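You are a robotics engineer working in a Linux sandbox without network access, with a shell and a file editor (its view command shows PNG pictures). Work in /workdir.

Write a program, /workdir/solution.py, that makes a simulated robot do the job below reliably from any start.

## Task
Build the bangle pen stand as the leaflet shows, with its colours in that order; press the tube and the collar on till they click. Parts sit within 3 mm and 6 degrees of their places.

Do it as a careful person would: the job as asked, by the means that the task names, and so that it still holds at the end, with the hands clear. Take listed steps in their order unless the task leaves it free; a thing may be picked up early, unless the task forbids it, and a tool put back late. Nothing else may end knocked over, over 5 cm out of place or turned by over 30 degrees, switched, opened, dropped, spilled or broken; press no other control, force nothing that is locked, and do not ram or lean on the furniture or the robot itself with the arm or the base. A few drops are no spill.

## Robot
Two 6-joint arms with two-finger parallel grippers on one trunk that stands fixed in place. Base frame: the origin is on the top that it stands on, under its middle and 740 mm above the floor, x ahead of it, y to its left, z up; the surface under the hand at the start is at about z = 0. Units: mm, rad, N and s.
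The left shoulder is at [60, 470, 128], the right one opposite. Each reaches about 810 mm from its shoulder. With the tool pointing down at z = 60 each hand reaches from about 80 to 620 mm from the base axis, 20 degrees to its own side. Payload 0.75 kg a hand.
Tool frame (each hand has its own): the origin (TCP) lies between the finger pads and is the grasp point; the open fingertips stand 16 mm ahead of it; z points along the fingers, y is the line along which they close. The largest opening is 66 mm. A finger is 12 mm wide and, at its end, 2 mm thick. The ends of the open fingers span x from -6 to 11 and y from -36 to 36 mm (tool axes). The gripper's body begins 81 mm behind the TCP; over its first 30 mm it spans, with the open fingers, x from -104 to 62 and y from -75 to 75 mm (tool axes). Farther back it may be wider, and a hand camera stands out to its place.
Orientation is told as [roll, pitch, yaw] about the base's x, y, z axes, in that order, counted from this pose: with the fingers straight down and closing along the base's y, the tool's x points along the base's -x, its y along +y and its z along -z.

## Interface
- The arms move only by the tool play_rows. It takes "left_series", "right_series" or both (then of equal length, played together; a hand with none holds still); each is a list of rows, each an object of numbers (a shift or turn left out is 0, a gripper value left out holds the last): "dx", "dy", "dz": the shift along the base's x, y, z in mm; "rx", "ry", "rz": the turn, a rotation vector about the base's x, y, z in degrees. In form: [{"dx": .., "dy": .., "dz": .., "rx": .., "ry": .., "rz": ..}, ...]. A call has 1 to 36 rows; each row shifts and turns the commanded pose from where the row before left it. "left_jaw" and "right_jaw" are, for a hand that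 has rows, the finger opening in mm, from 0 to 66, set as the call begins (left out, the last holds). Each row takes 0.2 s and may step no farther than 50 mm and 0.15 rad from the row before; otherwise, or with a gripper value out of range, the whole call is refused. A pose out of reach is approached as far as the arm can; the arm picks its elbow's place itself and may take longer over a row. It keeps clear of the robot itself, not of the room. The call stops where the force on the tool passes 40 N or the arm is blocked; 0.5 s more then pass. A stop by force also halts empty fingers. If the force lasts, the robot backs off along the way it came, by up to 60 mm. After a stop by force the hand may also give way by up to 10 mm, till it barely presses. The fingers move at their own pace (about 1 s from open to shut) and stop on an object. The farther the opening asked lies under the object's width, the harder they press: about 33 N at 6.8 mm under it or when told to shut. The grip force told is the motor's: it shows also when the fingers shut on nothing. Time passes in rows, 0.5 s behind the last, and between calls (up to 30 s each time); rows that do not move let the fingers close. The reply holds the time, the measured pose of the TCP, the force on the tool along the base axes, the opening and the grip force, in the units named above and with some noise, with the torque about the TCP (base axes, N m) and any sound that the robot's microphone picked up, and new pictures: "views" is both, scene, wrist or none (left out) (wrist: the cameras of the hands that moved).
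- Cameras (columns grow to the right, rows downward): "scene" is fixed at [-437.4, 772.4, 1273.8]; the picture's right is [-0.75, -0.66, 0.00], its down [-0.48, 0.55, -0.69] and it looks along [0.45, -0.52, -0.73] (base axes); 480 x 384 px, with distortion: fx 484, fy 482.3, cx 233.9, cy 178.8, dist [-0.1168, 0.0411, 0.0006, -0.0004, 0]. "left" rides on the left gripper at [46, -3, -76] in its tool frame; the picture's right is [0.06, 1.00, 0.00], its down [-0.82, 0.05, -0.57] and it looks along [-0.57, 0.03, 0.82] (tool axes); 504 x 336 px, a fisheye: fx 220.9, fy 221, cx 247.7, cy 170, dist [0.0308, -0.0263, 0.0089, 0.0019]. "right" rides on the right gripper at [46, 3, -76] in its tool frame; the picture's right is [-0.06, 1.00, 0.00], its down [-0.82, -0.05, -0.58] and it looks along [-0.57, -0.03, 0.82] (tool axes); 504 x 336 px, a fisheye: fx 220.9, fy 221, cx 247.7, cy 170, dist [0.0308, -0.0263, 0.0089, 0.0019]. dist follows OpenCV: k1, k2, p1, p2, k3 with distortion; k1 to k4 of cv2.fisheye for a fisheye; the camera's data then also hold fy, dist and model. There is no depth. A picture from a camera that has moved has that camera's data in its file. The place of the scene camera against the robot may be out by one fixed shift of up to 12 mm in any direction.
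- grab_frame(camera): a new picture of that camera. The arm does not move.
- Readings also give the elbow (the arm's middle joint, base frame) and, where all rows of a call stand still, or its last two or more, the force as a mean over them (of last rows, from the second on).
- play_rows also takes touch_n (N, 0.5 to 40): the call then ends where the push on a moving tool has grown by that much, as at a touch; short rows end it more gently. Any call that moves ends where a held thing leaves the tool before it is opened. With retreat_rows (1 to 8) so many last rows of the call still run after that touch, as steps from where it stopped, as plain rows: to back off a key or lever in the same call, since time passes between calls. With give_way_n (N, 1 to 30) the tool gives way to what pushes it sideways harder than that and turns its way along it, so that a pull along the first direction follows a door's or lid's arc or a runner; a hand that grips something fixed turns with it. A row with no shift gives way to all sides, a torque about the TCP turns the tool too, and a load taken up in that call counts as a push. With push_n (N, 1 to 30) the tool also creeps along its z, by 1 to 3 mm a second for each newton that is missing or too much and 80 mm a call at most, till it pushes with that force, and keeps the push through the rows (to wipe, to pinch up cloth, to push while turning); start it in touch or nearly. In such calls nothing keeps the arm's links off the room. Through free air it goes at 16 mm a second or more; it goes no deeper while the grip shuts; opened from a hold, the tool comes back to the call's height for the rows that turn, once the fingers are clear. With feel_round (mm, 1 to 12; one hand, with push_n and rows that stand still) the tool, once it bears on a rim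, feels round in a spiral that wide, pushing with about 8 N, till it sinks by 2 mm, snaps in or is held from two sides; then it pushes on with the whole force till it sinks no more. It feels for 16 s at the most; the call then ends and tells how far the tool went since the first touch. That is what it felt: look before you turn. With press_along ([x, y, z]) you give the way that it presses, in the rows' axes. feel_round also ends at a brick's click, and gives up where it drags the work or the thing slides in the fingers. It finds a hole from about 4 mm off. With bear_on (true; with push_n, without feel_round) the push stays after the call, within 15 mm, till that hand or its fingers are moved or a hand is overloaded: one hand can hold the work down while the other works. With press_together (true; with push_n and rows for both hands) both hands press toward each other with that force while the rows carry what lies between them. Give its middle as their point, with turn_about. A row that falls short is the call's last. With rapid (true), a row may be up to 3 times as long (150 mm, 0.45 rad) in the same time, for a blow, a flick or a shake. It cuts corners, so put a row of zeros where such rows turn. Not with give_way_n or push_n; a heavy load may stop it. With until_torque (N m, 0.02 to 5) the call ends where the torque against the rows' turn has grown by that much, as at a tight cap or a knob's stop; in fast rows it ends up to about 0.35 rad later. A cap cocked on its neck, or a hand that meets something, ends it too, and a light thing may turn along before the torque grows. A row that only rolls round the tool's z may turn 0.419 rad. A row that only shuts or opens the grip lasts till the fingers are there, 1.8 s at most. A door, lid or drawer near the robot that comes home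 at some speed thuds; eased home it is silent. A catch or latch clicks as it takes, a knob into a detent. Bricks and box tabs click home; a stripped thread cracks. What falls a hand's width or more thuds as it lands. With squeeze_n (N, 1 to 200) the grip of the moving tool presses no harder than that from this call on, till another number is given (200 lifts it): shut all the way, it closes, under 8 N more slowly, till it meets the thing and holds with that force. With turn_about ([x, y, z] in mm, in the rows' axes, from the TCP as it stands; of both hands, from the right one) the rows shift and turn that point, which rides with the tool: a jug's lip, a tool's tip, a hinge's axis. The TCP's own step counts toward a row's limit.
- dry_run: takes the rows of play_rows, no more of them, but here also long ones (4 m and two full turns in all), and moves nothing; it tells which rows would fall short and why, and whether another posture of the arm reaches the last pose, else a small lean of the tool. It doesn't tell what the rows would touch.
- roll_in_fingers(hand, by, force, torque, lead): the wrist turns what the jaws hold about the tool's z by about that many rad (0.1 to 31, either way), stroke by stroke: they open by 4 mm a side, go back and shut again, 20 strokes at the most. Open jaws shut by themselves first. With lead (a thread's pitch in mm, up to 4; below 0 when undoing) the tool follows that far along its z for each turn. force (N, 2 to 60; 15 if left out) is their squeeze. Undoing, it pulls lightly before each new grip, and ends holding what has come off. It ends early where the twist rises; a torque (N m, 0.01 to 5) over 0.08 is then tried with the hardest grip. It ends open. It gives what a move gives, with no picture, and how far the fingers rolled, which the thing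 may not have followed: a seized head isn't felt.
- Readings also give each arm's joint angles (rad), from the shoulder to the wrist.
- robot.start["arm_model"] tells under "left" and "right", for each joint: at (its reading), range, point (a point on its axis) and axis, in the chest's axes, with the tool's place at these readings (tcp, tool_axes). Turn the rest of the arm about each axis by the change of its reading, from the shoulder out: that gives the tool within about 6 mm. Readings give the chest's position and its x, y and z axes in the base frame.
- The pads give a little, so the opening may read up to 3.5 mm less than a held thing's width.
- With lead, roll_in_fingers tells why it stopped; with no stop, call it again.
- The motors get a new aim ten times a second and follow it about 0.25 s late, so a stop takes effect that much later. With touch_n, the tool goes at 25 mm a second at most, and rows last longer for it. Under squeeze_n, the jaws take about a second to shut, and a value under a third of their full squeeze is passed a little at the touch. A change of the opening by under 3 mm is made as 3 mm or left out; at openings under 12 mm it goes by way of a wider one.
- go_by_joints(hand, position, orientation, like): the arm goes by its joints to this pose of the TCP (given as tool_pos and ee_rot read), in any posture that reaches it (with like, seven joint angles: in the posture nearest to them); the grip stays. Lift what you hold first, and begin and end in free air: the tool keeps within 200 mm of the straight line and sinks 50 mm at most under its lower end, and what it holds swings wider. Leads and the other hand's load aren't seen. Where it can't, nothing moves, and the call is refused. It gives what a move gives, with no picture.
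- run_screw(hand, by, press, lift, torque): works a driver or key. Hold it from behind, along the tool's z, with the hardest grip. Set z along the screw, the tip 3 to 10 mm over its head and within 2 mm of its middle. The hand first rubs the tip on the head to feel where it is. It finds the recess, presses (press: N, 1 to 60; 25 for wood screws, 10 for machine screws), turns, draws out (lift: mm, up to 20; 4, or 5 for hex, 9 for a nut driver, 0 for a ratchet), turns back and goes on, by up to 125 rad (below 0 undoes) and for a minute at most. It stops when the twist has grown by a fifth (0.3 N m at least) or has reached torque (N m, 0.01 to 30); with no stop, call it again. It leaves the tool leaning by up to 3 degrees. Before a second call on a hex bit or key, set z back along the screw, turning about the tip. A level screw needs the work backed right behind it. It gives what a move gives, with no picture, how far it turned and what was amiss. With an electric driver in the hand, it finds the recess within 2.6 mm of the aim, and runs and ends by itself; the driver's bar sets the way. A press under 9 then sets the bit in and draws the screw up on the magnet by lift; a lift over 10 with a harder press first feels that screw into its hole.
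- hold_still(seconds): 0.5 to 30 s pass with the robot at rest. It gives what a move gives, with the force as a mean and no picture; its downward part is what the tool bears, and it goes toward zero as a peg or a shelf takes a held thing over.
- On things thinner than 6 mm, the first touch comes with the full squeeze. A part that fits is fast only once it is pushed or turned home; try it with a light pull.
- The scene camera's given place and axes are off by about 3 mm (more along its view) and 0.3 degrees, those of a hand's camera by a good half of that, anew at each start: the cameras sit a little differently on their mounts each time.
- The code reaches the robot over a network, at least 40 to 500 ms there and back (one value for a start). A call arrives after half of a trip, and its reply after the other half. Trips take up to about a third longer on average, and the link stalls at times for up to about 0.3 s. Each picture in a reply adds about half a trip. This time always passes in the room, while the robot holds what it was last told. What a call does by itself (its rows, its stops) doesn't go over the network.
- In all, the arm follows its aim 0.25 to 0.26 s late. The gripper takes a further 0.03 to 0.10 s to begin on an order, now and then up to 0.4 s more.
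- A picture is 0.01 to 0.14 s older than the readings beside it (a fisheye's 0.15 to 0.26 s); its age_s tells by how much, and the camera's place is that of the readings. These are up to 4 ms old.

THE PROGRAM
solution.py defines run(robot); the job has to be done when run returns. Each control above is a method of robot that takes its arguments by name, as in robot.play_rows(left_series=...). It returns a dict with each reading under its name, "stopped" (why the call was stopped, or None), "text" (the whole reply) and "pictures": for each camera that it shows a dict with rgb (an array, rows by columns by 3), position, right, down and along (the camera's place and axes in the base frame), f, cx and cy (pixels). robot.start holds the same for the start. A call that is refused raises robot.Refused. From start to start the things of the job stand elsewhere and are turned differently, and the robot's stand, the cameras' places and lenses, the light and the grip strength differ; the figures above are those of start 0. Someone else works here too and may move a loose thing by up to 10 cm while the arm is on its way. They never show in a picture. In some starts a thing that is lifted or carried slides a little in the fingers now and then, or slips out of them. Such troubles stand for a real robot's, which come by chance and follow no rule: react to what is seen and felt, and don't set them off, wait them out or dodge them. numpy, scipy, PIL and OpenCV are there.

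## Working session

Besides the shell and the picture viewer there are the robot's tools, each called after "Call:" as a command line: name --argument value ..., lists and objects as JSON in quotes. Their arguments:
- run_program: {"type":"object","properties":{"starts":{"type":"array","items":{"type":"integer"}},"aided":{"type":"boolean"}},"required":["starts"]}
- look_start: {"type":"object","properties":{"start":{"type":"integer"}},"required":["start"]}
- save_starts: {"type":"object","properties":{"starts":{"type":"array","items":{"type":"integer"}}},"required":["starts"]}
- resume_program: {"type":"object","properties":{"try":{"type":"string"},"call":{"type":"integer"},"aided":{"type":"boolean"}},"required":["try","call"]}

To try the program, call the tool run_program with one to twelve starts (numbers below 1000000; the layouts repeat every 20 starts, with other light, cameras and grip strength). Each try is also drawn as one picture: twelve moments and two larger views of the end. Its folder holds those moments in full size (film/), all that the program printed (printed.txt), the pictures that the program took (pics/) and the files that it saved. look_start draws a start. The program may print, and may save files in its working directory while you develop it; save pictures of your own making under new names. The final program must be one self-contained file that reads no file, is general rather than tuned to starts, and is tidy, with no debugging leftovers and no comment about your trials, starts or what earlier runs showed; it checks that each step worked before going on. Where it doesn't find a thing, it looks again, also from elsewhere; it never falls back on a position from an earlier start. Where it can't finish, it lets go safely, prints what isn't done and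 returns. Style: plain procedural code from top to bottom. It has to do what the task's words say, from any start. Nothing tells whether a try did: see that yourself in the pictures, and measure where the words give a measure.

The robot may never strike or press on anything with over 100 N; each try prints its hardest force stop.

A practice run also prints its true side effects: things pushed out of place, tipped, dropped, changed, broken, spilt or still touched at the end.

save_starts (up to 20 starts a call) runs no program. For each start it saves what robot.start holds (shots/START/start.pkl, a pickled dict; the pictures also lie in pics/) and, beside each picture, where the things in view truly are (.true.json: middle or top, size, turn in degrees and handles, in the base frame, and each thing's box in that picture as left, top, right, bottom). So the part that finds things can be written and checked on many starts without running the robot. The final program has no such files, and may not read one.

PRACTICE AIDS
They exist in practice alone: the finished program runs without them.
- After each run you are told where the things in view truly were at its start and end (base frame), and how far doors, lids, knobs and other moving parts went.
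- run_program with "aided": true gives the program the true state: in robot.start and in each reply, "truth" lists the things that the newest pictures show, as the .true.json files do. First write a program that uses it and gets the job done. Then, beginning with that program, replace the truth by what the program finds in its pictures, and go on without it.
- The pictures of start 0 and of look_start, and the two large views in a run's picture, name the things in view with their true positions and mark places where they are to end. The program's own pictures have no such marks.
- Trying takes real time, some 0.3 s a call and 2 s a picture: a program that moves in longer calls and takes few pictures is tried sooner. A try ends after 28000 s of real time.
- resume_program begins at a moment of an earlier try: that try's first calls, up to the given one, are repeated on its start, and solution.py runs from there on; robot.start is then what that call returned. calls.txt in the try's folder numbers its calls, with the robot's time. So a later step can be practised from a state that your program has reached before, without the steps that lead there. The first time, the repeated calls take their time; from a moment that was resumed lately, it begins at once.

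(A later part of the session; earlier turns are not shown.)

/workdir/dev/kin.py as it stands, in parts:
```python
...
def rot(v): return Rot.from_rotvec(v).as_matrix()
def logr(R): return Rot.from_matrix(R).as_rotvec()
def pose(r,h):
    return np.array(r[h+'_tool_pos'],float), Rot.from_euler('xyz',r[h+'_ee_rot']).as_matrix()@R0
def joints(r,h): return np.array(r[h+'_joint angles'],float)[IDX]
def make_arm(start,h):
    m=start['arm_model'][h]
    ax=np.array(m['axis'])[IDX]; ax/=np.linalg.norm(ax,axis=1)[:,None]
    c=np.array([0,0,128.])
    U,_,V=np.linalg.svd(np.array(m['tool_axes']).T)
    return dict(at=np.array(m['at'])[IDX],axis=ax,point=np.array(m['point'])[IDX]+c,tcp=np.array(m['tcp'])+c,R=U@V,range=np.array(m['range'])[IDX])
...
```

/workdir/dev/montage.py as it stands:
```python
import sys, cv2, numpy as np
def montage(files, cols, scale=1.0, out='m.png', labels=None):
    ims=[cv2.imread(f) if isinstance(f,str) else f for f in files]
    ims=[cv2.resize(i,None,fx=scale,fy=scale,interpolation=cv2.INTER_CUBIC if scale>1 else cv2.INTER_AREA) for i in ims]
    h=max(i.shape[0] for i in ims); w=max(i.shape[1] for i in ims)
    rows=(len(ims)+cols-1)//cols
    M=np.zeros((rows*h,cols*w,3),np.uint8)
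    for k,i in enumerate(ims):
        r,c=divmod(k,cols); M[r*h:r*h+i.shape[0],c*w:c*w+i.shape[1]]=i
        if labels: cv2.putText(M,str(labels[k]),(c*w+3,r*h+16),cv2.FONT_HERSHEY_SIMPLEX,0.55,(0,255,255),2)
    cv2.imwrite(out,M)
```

View /workdir/m.png

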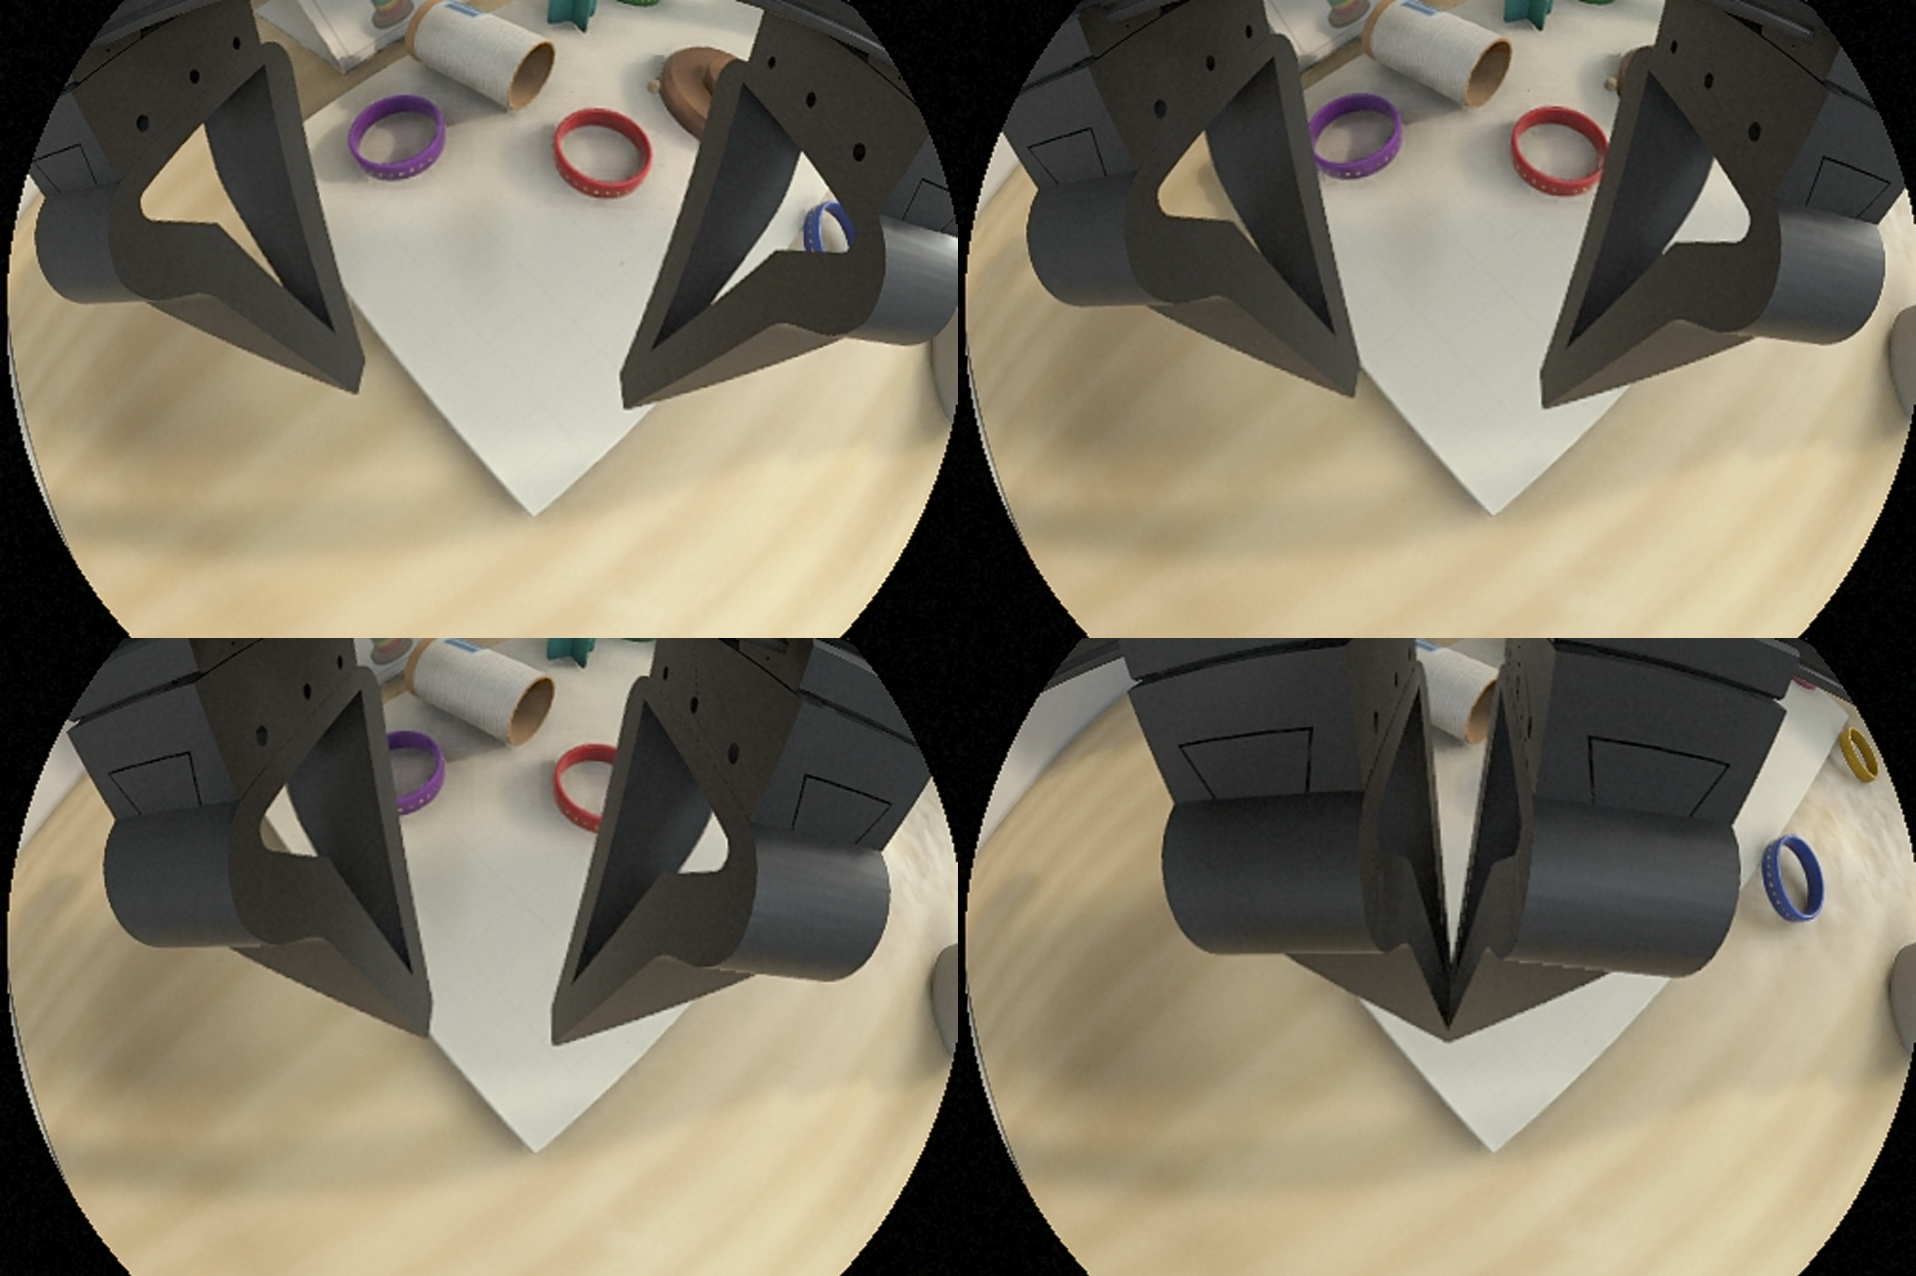

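View /workdir/m2.png

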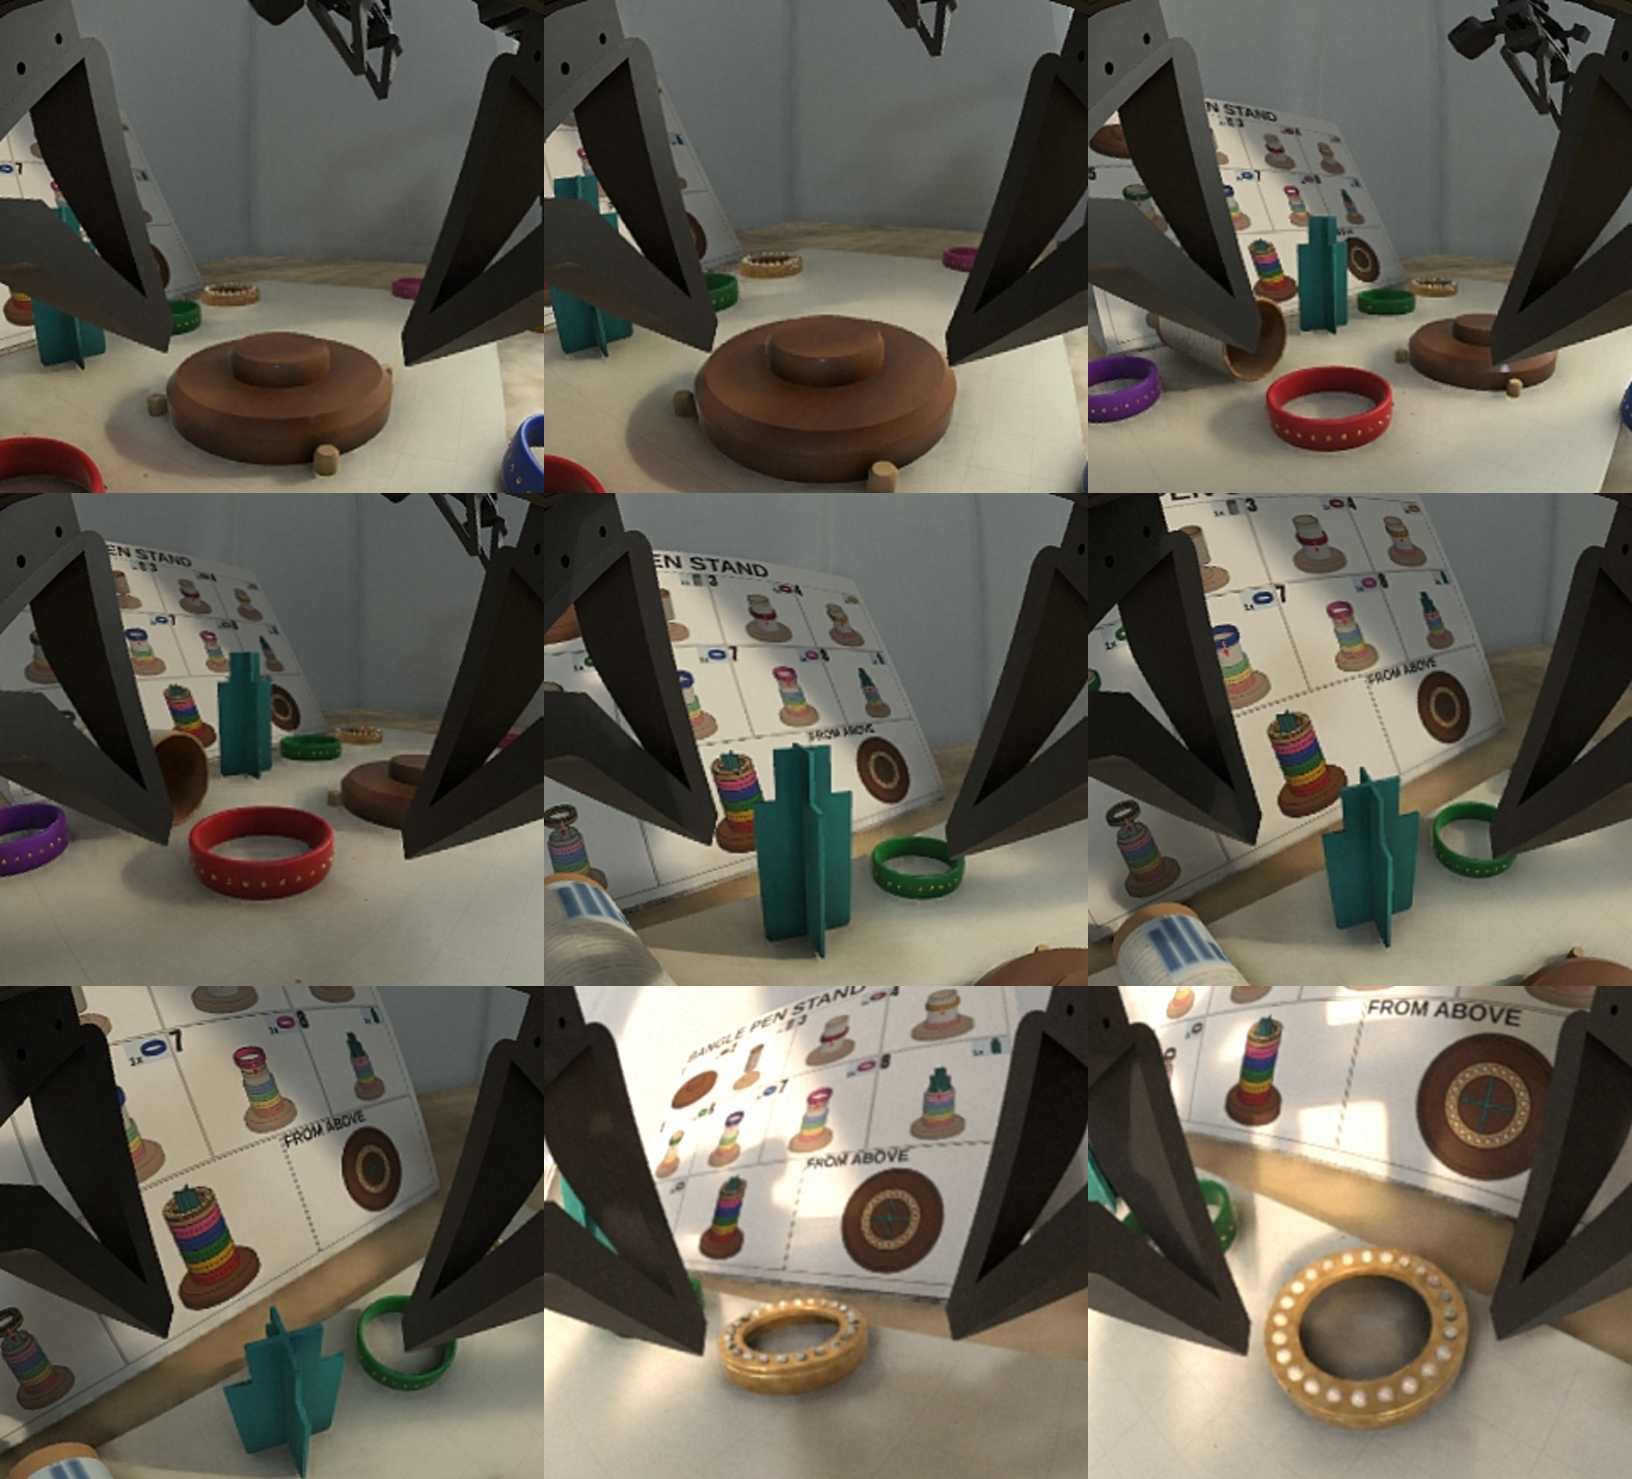

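```bash
cd /workdir/dev; cat > cam0.py <<'EOF'
import numpy as np
def project(c,X):
    x,y,z=X[...,0],X[...,1],X[...,2]
    k=c['dist']; r=np.hypot(x,y)+1e-9
    t=np.arctan2(r,z); t2=t*t
    s=t*(1+t2*(k[0]+t2*(k[1]+t2*(k[2]+t2*k[3]))))/r
    return np.stack([c['cx']+c['f']*s*x,c['cy']+c['fy']*s*y],-1)
def rays(c,uv):
    x=(uv[...,0]-c['cx'])/c['f'];y=(uv[...,1]-c['cy'])/c['fy'];k=c['dist']
    d=np.hypot(x,y)+1e-9;t=d.copy()
    for _ in range(6):
        t2=t*t;t=d/(1+t2*(k[0]+t2*(k[1]+t2*(k[2]+t2*k[3]))))
    s=np.sin(t)/d
    return np.stack([x*s,y*s,np.cos(t)],-1)
EOF
python3 - <<'EOF'
import pickle
from kin import *
from cam0 import *
np.set_printoptions(precision=1,suppress=True,linewidth=170)
L=pickle.load(open('../runs/005_start0/log.pkl','rb'))
J=[r for t,h,r,c in L if t in('jaw66','jaw46','jaw30','jaw0','jaw14','jaw56') ]
print([r['left_width'] for r in J])
r=J[0];c=r['pictures']['left'];p,R=pose(r,'left');Rc=R.T@np.array([c['right'],c['down'],c['along']]).T;pc=R.T@(c['position']-p)
print(pc)
def ray(x,y): return Rc@rays(c,np.array([503-((x+.5)/1.9-.5),335-((y+.5)/1.9-.5)]))
pts={'tiplow':((358,393),(428,398)),'tipup':((364,357),(431,359)),'inner':((295,65),(380,62)),'round':((268,42),(355,37)),'hole1':((237,43),(340,24)),'hole3':((143,123),(262,98)),'outer':((170,305),(232,310)),'cyl':((70,302),(140,307)),'cyl2':((37,240),(105,242)),'cyl3':((45,197),(120,180)),'vtip':((334,332),(412,335)),'vtop':((266,65),(360,52))}
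pr={'tiplow':((624,408),(554,407)),'tipup':((620,372),(552,369)),'inner':((718,75),(625,62)),'vtip':((652,350),(571,343)),'vtop':((745,85),(647,64))}
for P,sg in ((pts,1),(pr,-1)):
  for n,(a,b) in P.items():
    A=[];B=[]
    for u,w in ((a,66),(b,30)):
        v=ray(*u);M=np.eye(3)-np.outer(v,v);A.append(M);B.append(M@(pc-np.array([0,sg*w/2,0])))
    X,res,_,_=np.linalg.lstsq(np.vstack(A),np.hstack(B),rcond=None)
    print(n,sg,X,np.sqrt(res))
EOF
```

```text
[66.0, 55.9, 46.1, 29.9, 13.9, 0.0, 66.0]
[ 45.4  -3.2 -76.8]
tiplow 1 [ 5.4 -1.5 17.4] [0.1]
tipup 1 [-5.2 -1.  17.2] [0.5]
inner 1 [-31.1   6.2 -48.9] [0.9]
round 1 [-28.5   9.3 -55.5] [1.2]
hole1 1 [-14.6   6.2 -61.2] [0.]
hole3 1 [  9.6   6.2 -61.1] [0.1]
outer 1 [  5.7  34.3 -17.6] [0.2]
cyl 1 [ 24.   26.2 -44.2] [0.]
cyl2 1 [ 22.3  24.8 -54.9] [0.8]
cyl3 1 [ 18.2  22.  -59.2] [0.]
vtip 1 [-0.9  0.5 -1.3] [0.3]
vtop 1 [-21.4   6.4 -54. ] [0.]
tiplow -1 [ 5.  -2.5 19.1] [0.1]
tipup -1 [-4.6 -1.9 17.6] [0.1]
inner -1 [-26.6  -7.7 -51.9] [0.6]
vtip -1 [ 0.3 -3.1 -2.7] [0.6]
vtop -1 [-19.4  -9.4 -54.2] [0.]
```

```bash
cd /workdir/dev; cat > vis.py <<'EOF'
import numpy as np, cv2
from kin import *
from cam0 import *

FINGER=np.array([(12,60,-75),(22,30,-56),(25,28,-43),(7,36,-16),(6.5,1,18),(5.5,-1.2,18),(-6,-1.2,18),(-31,5,-49),(-31,5,-56),(-16,4,-66),(-16,4,-85)],float)
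# hue, its spread, least saturation
COLOURS={'red':(358,11,.42),'yellow':(44,9,.58),'green':(132,22,.3),'blue':(228,16,.35),'pink':(328,13,.3),'purple':(276,18,.3),
 'divider':(178,16,.3),'collar':(34,14,.25),'foot':(20,14,.3),'card':(30,12,.25)}

def picture(raw,mount_R,mount_p,opening):
    c=dict(raw)
    rgb=raw['rgb'].astype(np.float32)
    h,w=rgb.shape[:2]
    v,u=np.mgrid[:h,:w]
    ok=((np.hypot(u-c['cx'],v-c['cy'])<243)&(u>1)&(u<w-2)&(v>1)&(v<h-14)).astype(np.uint8)
    t=np.linspace(0,1,8)[:,None,None]
    line=(FINGER[:-1]*(1-t)+FINGER[1:]*t).transpose(1,0,2).reshape(-1,3)
    for s in (1,-1):
        uv=project(c,((line+[0,opening/2,0])*[1,s,1]-mount_p)@mount_R)
        side=w/2+s*w
        poly=np.vstack([uv,(uv[-1,0],2*h),(side,2*h),(side,uv[0,1])]).round().astype(np.int32)
        cv2.fillPoly(ok,[poly],0)
    c['ok']=ok
    hi,lo=rgb.max(2),rgb.min(2)
    pale=(ok>0)&(hi-lo<.27*hi)&(hi>90)&(hi<250)
    white=np.median(rgb[pale]/rgb[pale].mean(1,keepdims=True),0) if pale.sum()>300 else np.ones(3)
    c['img']=rgb
    c['hsv']=cv2.cvtColor(cv2.GaussianBlur(rgb/white.astype(np.float32),(0,0),.6)/255,cv2.COLOR_RGB2HSV)
    c['maps']={}
    return c
def colour_map(c,name):
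    if name not in c['maps']:
        hue,spread,least=COLOURS[name]
        H,S,V=cv2.split(c['hsv'])
        d=(H-hue+180)%360-180
        c['maps'][name]=(np.exp(-.5*(d/spread)**4)*np.clip((S-least)/.2+.5,0,1)*np.clip((V-.06)/.06,0,1)).astype(np.float32)
    return c['maps'][name]
def sample(img,uv):
    flat=uv.reshape(-1,uv.shape[-2],2).astype(np.float32)
    out=cv2.remap(img,flat[...,0],flat[...,1],cv2.INTER_LINEAR,borderValue=0)
    return out.reshape(uv.shape[:-1]+img.shape[2:])

def turned_shape(profile,n=60):
    pr=np.array(profile,float)
    grid=np.zeros((1400,600),np.uint8)
    cv2.fillPoly(grid,[np.round((pr+[0,70])*160).astype(np.int32)],1,shift=4)
    def inside(X):
        r=np.minimum(np.hypot(X[...,0],X[...,1])*10+.5,599).astype(int)
        return grid[np.clip(X[...,2]*10+700.5,0,1399).astype(int),r]>0
    a=(np.arange(n)+.5)*2*np.pi/n
    ids=[k for k in range(len(pr)) if pr[k,0]>0]
    P=np.vstack([np.c_[pr[k,0]*np.cos(a),pr[k,0]*np.sin(a),pr[k,1]+0*a] for k in ids])
    T=np.tile(np.c_[-np.sin(a),np.cos(a),0*a],(len(ids),1))
    return dict(P=P,T=T,id=np.repeat(ids,n),inside=inside,size=np.linalg.norm(pr,axis=1).max(),profile=pr)
def outline(shape,eye,eps=.35):
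    """Edge points seen from eye (part's frame): points, outward directions, whether they border on the background."""
    P,T,ids=shape['P'],shape['T'],shape['id']
    V=P-eye;V/=np.linalg.norm(V,axis=1,keepdims=True)
    N=np.cross(V,T);N/=np.linalg.norm(N,axis=1,keepdims=True)+1e-9
    s=np.arange(-shape['size'],shape['size'],.6)[None]-(P*V).sum(1)[:,None]
    ray=P[:,None]+s[...,None]*V[:,None]
    a=shape['inside'](ray+eps*N[:,None]);b=shape['inside'](ray-eps*N[:,None])
    rim=a.any(1)!=b.any(1)
    hidden=(a&b&(s<-2)).any(1)
    N=np.where(a.any(1)[:,None],-N,N)
    return P,N,rim,~hidden,ids
def find_edges(c,X,N,cmap,reach):
    uv=project(c,X);n=project(c,X+.1*N)-uv
    return uv,n
EOF
cat > vis2.py <<'EOF'
from vis import *
def edge_normals(c,X,T,N):
    uv=project(c,X);t=project(c,X+.1*T)-uv;t/=np.linalg.norm(t,axis=1,keepdims=True)+1e-12
    n=np.c_[t[:,1],-t[:,0]]
    return uv,n*np.sign(((project(c,X+.1*N)-uv)*n).sum(1))[:,None]
def search(c,uv,n,cmap,reach):
    s=np.arange(-reach-2.5,reach+2.6,.5)
    line=uv[:,None]+s[None,:,None]*n[:,None]
    img=sample(c['img'],line);ok=sample(c['ok'].astype(np.float32),line)>.99
    g=np.linalg.norm(img[:,2:]-img[:,:-2],axis=2)
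    peak=(g[:,4:-4]>=g[:,3:-5])&(g[:,4:-4]>g[:,5:-3])
    score=np.minimum(g[:,4:-4],25)/25*peak*ok[:,:-10]*ok[:,10:]
    if cmap is not None:
        m=sample(cmap,line)
        score=score*np.clip(np.maximum(m[:,2:-8],m[:,3:-7])-m[:,10:],0,1)
    score=score*np.exp(-.5*(s[5:-5]/reach)**2)
    k=score.argmax(1);i=np.arange(len(uv))
    a,b,d=g[i,k+3],g[i,k+4],g[i,k+5]
    off=s[k+5]+.25*(a-d)/np.minimum(a-2*b+d,-1e-6)*(score[i,k]>0)
    return off,score[i,k],ok[:,len(s)//2]
def blob_shift(c,shape,R,t,cmap,span=28):
    P,N,rim,_,_=outline(shape,-R.T@t)
    X=P[rim]@R.T+t
    uv,n=edge_normals(c,X,shape['T'][rim]@R.T,N[rim]@R.T)
    m=cv2.GaussianBlur(cmap*c['ok'],(0,0),1.5)
    g=np.arange(-span,span+1,1.5);sh=np.stack(np.meshgrid(g,g),-1).reshape(-1,1,2)
    sc=(sample(m,(uv-2*n)[None]+sh)-sample(m,(uv+3.5*n)[None]+sh)).mean(1)
    k=sc.argmax();u0=project(c,t)
    a,b=rays(c,u0),rays(c,u0+sh[k,0])
    Q=rot(np.cross(a,b))
    return Q@R,Q@t,sc[k]
def measure(c,shape,R,t,cmap,reach):
    P,N,rim,_,ids=outline(shape,-R.T@t)
    P,N,T,ids=P[rim],N[rim],shape['T'][rim],ids[rim]
    uv,n=edge_normals(c,P@R.T+t,T@R.T,N@R.T)
    off,w,seen=search(c,uv,n,cmap,reach)
    k=w>.12
    return dict(P=P[k],uv=(uv+off[:,None]*n)[k],n=n[k],w=np.minimum(w[k]*2,1),id=ids[k],total=len(P),seen=seen.sum())
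def fit(c,shape,R,t,cmap,turn=.1,reaches=(6,3,2)):
    R0_=R;bias=0
    for reach in reaches:
        m=measure(c,shape,R,t,cmap,reach)
        if len(m['P'])<12: return None
        for it in range(4):
            Y=m['P']@R.T;X=Y+t;uv=project(c,X)
            r=((uv-m['uv'])*m['n']).sum(1)+bias
            G=np.stack([((project(c,X+e*.01)-uv)*m['n']).sum(1)*100 for e in np.eye(3)],1)
            J=np.c_[G,np.cross(Y,G),np.ones(len(G))]
            w=m['w']/(1+(r/(.25*reach))**2)/.5**2
            prior=1/np.array([50,50,50,turn,turn,turn,.3])**2
            H=(J.T*w)@J+np.diag(prior)
            d=-np.linalg.solve(H,(J.T*w)@r+prior*np.r_[0,0,0,logr(R@R0_.T),bias])
            t=t+d[:3];R=rot(d[3:6])@R;bias+=d[6]
    m.update(R=R,t=t,r=r,bias=bias,cov=np.linalg.inv(H),good=(abs(r)<.8).sum())
    return m
def draw(c,items,scale=2):
    im=cv2.resize(np.ascontiguousarray(c['rgb'][:,:,::-1]),None,fx=scale,fy=scale,interpolation=cv2.INTER_CUBIC)
    cs,_=cv2.findContours(cv2.resize(c['ok'],None,fx=scale,fy=scale),cv2.RETR_LIST,cv2.CHAIN_APPROX_SIMPLE);cv2.drawContours(im,cs,-1,(255,0,255))
    for uv,col in items:
        for u in uv: cv2.circle(im,tuple(np.round(((u+.5)*scale-.5)*16).astype(int)),12,col,-1,cv2.LINE_AA,4)
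    return im[::-1,::-1].copy()
def pic_of(r,h):
    raw=r['pictures'][h];p,R=pose(r,h)
    Rc=np.array([raw['right'],raw['down'],raw['along']]).T
    U,_,V=np.linalg.svd(Rc);Rc=U@V
    c=picture(raw,R.T@Rc,R.T@(raw['position']-p),r[h+'_width']);c['R']=Rc;c['p']=np.array(raw['position'],float)
    return c
EOF
cat > t1.py <<'EOF'
import pickle
from vis2 import *
from montage import *
from scipy.optimize import least_squares
np.set_printoptions(precision=2,suppress=True,linewidth=170)
def ring(x): 
    a,b,c,d,h=x
    return [(a,-h+c),(a+c,-h),(b-d,-h),(b,-h+d),(b,h-d),(b-d,h),(a+c,h),(a,h-c)]
def foot(x):
    a,b,c,d,e,f=x
    return [(0,-13),(49.5,-13),(50,-12.5),(50,a),(b,c),(d,c),(d,e),(f,13),(0,13)]
def collar(x):
    a,b,c,d=x
    return [(24.5,-5.5),(b,-5.5),(b,c),(b-.7,c+.7),(a,c+.7),(a,d),(24.5,d)]
L=[(t,r) for t,r in pickle.load(open('../runs/003_start0/log.pkl','rb'))]+[(t,r) for t,h,r,c in pickle.load(open('../runs/005_start0/log.pkl','rb')) if not t.startswith('jaw')]
T={t['name']:t for t in L[0][1]['truth']}
pics=[pic_of(r,h) for t,r in L[1:] for h in ('left','right') if h in r.get('pictures',{})]
ims=[]
for fn,x,names in ((ring,[25.8,29.3,.8,.8,7.5],['red','green','purple']),(foot,[-2,46,3,22,11,21],['foot']),(collar,[19.5,29.5,3,1],['collar'])):
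  x=np.array(x,float);x0=x.copy()
  for rep in range(2):
    sh=turned_shape(fn(x));F=[]
    for c in pics:
        for n in names:
            t=[v for k,v in T.items() if n in k][0];tc=c['R'].T@(t['centre']-c['p'])
            if np.linalg.norm(tc)>210 or tc[2]<.5*np.linalg.norm(tc): continue
            R,tc,sc=blob_shift(c,sh,c['R'].T,tc,colour_map(c,n))
            m=fit(c,sh,R,tc,colour_map(c,n))
            if m and m['good']>.6*m['total']: F.append((c,m))
    def res(v):
        pr=np.array(fn(v[:len(x)]));out=[(v[:len(x)]-x0)*.5,[(v[1]-29.3)*100] if fn is ring else []]
        for i,(c,m) in enumerate(F):
            d=v[len(x)+1+5*i:][:5];P=m['P'].copy();P[:,:2]*=(pr[m['id'],0]/np.hypot(P[:,0],P[:,1]))[:,None];P[:,2]=pr[m['id'],1]
            out.append((((project(c,P@(m['R']@rot(np.r_[d[3:]/100,0])).T+m['t']+d[:3])-m['uv'])*m['n']).sum(1)+v[len(x)])*m['w']/.3)
        return np.hstack(out)
    s=least_squares(res,np.r_[x,np.zeros(1+5*len(F))],loss='soft_l1');x=s.x[:len(x)]
    print(fn.__name__,len(F),x,'bias',s.x[len(x)],'rms',np.median(abs(s.fun))*.3)
  F.sort(key=lambda f:np.linalg.norm(f[1]['t']))
  for c,m in F[:3]:
    im=draw(c,[(project(c,m['P']@m['R'].T+m['t']),(0,255,0)),(m['uv'],(255,255,0))],3)
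    u=(np.array([503,335])-project(c,m['t']))*3;x1,y1=np.maximum(u-250,0).astype(int)
    ims.append(im[y1:y1+500,x1:x1+500])
montage(ims,3,1,'../m.png')
EOF
time python3 t1.py
```

```text
ring 8 [26.94 29.3   0.02  0.35  7.2 ] bias 0.17703898537121324 rms 0.1569361775418427
ring 8 [27.23 29.3  -0.02  0.17  7.26] bias 0.11762584907681914 rms 0.166479234250871
foot 3 [-2.51 45.67  2.33 22.   11.   19.61] bias 1.3978724195082677 rms 0.14000819291803057
foot 3 [-2.76 45.23  2.58 22.   11.   19.08] bias 2.4060046374792745 rms 0.14532682288033527
collar 3 [19.16 29.33  3.55  1.34] bias -0.15970632849102873 rms 0.21196756397842378
collar 3 [19.07 28.63  4.06  1.64] bias 0.06714242231421243 rms 0.20683553248410239
real	0m5.535s
user	0m5.537s
sys	0m0.588s
```

View /workdir/m.png

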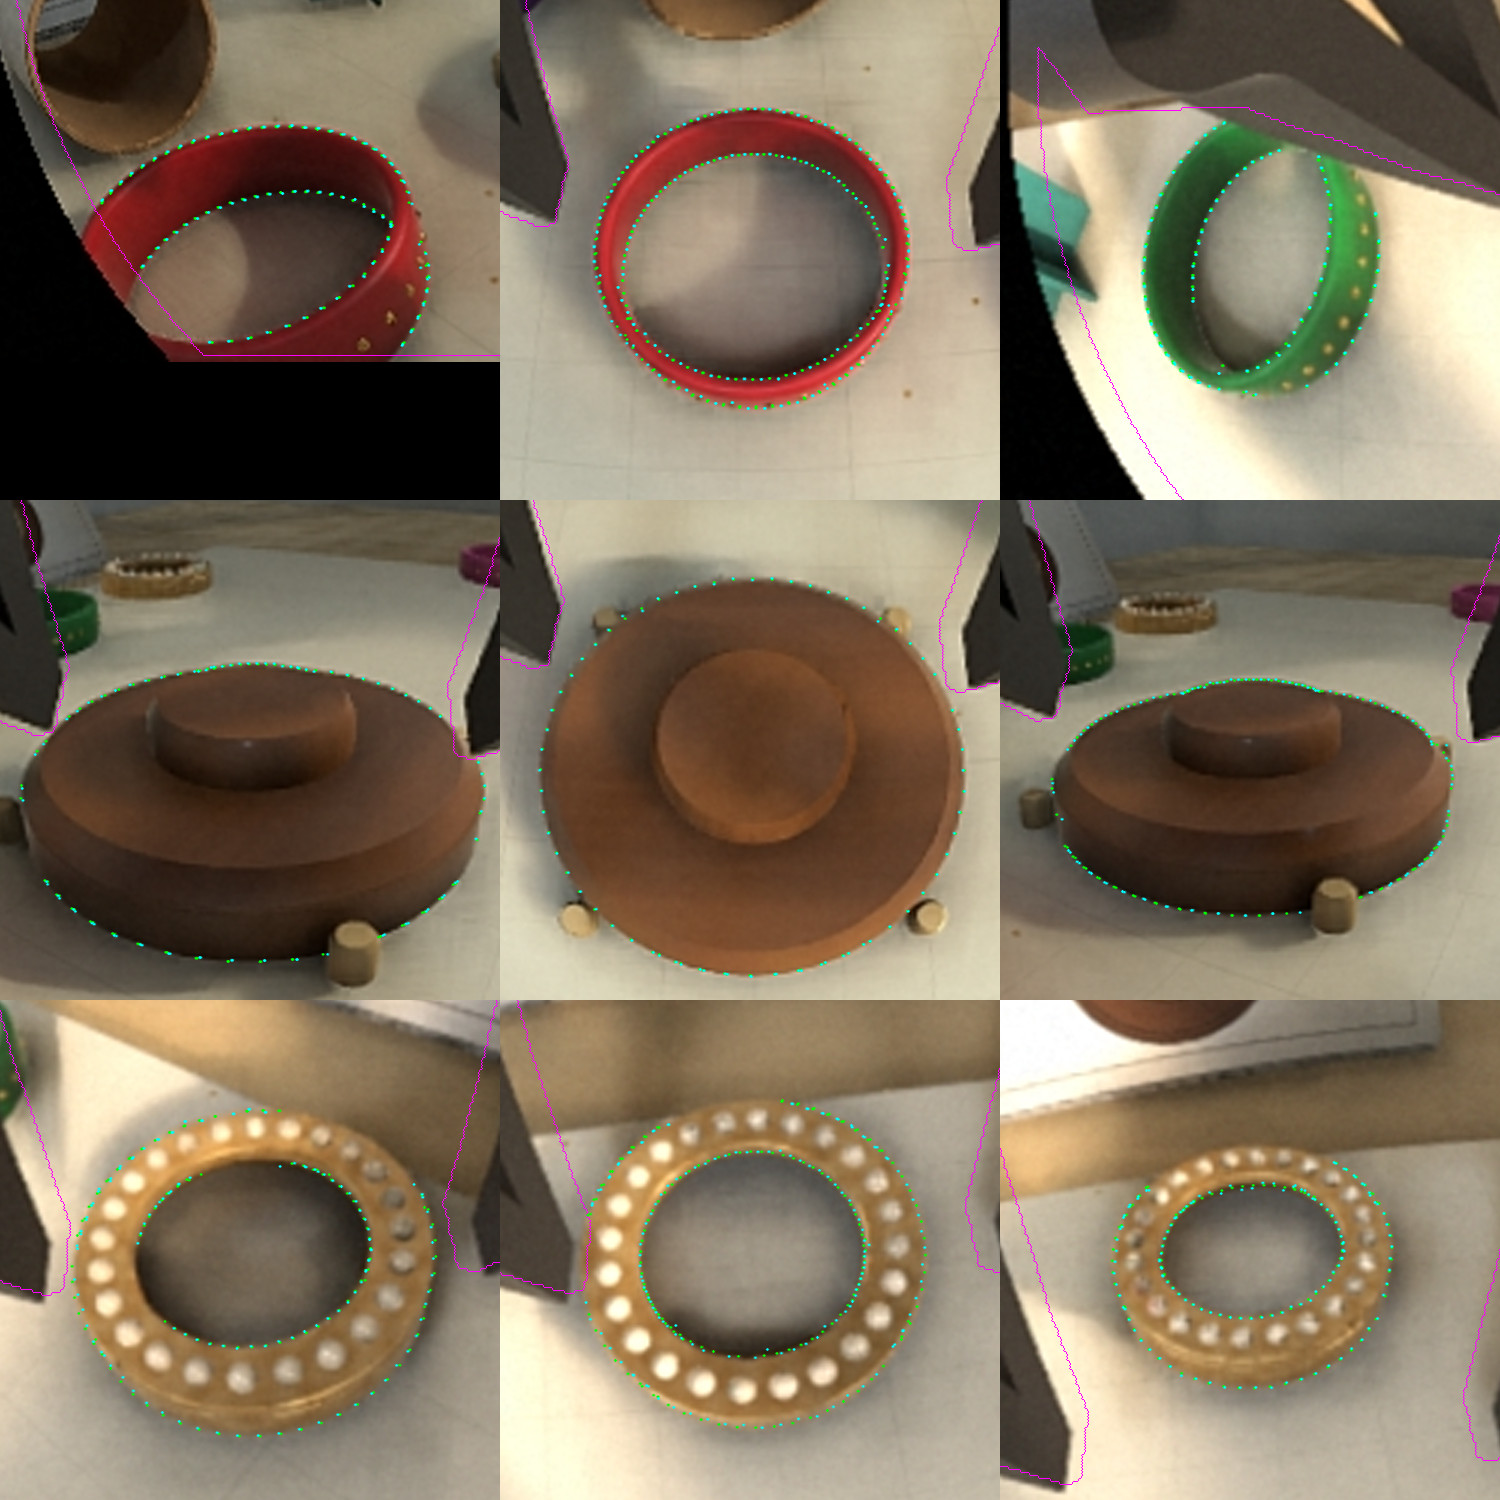

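```bash
cd /workdir/dev; cat > t2.py <<'EOF'
import pickle,sys
from vis2 import *
from montage import *
from scipy.optimize import least_squares
np.set_printoptions(precision=2,suppress=True,linewidth=170)
def ring(x): 
    a,b,c,d,h=x
    return [(a,-h+c),(a+c,-h),(b-d,-h),(b,-h+d),(b,h-d),(b-d,h),(a+c,h),(a,h-c)]
def foot(x):
    a,b,c,r,e=x
    return [(0,-13),(r-e,-13),(r,-13+e),(r,a),(b,c),(22,c),(22,11),(20,13),(0,13)]
def collar(x):
    a,b,c,d=x
    return [(24.5,-5.5),(b,-5.5),(b,c),(b-.7,c+.7),(a,c+.7),(a,d),(24.5,d)]
X0=dict(ring=[26.5,29.3,.7,.7,7.5],foot=[-2,46,3,50,.5],collar=[19,29.3,3.5,1.3])
FN=dict(ring=ring,foot=foot,collar=collar)
SH={k:turned_shape(FN[k](X0[k]),48) for k in FN}
def kind(n): return n if n in('foot','collar') else 'ring'
def board_meas(c,R,p,bc,reach):
    t=np.linspace(-.97,.97,60);P=[];T=[];N=[]
    for s in (1,-1):
        P+=[np.c_[s*140+0*t,280*t],np.c_[140*t[::2],s*280+0*t[::2]]];T+=[np.tile([0,1,0],(60,1)),np.tile([1,0,0],(30,1))];N+=[np.tile([s,0,0],(60,1)),np.tile([0,s,0],(30,1))]
    P=np.vstack(P);P=np.c_[P+bc[:2],12+0*P[:,0]];T=np.vstack(T);N=np.vstack(N)
    X=(P-p)@R;k=(X[:,2]>.3*np.linalg.norm(X,axis=1))&(((P-p)*N).sum(1)>0)
    P,T,N,X=P[k],T[k],N[k],X[k]
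    uv,n=edge_normals(c,X,T@R,N@R)
    H,S,V=cv2.split(c['hsv']);pale=np.clip((.24-S)/.14,0,1).astype(np.float32)
    off,w,_=search(c,uv,n,pale,reach);k=w>.12
    return dict(P=P[k],uv=(uv+off[:,None]*n)[k],n=n[k],w=np.minimum(2*w[k],1))
def solve_pic(c,T):
    obs=[]
    for n in ('red','yellow','green','blue','pink','purple','foot','collar'):
        t=[v for k,v in T.items() if n in k][0]
        if t['tilt']: continue
        W=np.array([t['centre'][0],t['centre'][1],sum(t['foot_top_z'])/2]);tc=c['R'].T@(W-c['p'])
        if tc[2]<.5*np.linalg.norm(tc): continue
        R,tc,sc=blob_shift(c,SH[kind(n)],c['R'].T,tc,colour_map(c,n))
        if sc<.25: continue
        m=fit(c,SH[kind(n)],R,tc,colour_map(c,n))
        if m and m['good']>.55*m['total']: obs.append((n,W,m))
    if len(obs)<3: return None
    def cam(x): return rot(x[3:]/100)@c['R'],c['p']+x[:3]
    def res(x):
        R,p=cam(x)
        return np.hstack([(project(c,(W-p)@R)-project(c,m['t'])) for n,W,m in obs]+[(np.linalg.norm(W-p)/np.linalg.norm(m['t'])-1)*50 for n,W,m in obs]+[x/20])
    x=least_squares(res,np.zeros(6),loss='cauchy').x
    bc=np.array(T['cream work board']['centre'])
    for reach in (5,2.5):
        R,p=cam(x);E=[]
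        for n,W,_ in obs:
            m=measure(c,SH[kind(n)],R.T,R.T@(W-p),colour_map(c,n),reach);m['W']=W;m['name']=n;E.append(m)
        b=board_meas(c,R,p,bc,reach);b['W']=np.zeros(3);b['name']='board';E.append(b)
        def res2(x):
            R,p=cam(x)
            return np.hstack([((project(c,(m['P']+m['W']-p)@R)-m['uv'])*m['n']).sum(1)*m['w']/.4 for m in E])
        s=least_squares(res2,x,loss='cauchy');x=s.x
    return cam(x),E,np.median(abs(s.fun))*.4
if __name__=='__main__':
  out={}
  for run in sys.argv[1:]:
    L=pickle.load(open(f'../runs/{run}/log.pkl','rb'))
    T={t['name']:t for t in L[0][2]['truth']};D=[]
    for i,(tag,h,r,cm) in enumerate(L):
        if h is None or h not in r.get('pictures',{}): continue
        c=pic_of(r,h);s=solve_pic(c,T)
        if s is None: continue
        (R,p),E,rms=s
        D.append(dict(i=i,h=h,q=joints(r,h),qprev=joints(L[i-1][2],h),R=R,p=p,Rr=c['R'],pr=c['p'],E=E,rms=rms,cam={k:c[k] for k in('f','fy','cx','cy','dist')},tool=pose(r,h)))
    print(run,len(D),np.array([d['rms'] for d in D]))
    pickle.dump((L[0][2]['arm_model'],D),open(f'cams_{run}.pkl','wb'))
EOF
(python3 t2.py 004_start0 004_start8 & python3 t2.py 004_start16 005_start0; wait) 2>&1 | tail -20
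```

```text
004_start16 53 [0.29 0.39 0.36 0.42 0.43 0.51 0.34 0.33 0.33 0.36 0.4  0.43 0.34 0.29 0.29 0.36 0.34 0.34 0.35 0.36 0.39 0.35 0.36 0.32 0.32 0.35 0.37 0.32 0.25 0.29 0.32 0.29 0.3
 0.36 0.39 0.31 0.37 0.41 0.33 0.34 0.3  0.34 0.32 0.35 0.3  0.34 0.32 0.38 0.26 0.3  0.27 0.3  0.3 ]
005_start0 3 [0.32 0.35 0.39]
004_start0 52 [0.34 0.32 0.34 0.34 0.33 0.37 0.38 0.29 0.28 0.37 0.3  0.26 0.24 0.22 0.34 0.28 0.31 0.38 0.32 0.38 0.32 0.3  0.33 0.33 0.3  0.37 0.32 0.3  0.32 0.42 0.37 0.31 0.28
 0.31 0.32 0.31 0.34 0.36 0.36 0.32 0.33 0.29 0.35 0.33 0.35 0.35 0.34 0.32 0.34 0.39 0.37 0.35]
004_start8 49 [0.28 0.4  0.35 0.35 0.38 0.3  0.46 0.35 0.33 0.37 0.36 0.44 0.42 0.41 0.39 0.43 0.38 0.43 0.4  0.37 0.35 0.38 0.42 0.25 0.33 0.32 0.28 0.3  0.36 0.28 0.31 0.28 0.3
 0.3  0.31 0.31 0.27 0.31 0.31 0.35 0.35 0.34 0.33 0.32 0.28 0.29 0.36 0.22 0.32]
```

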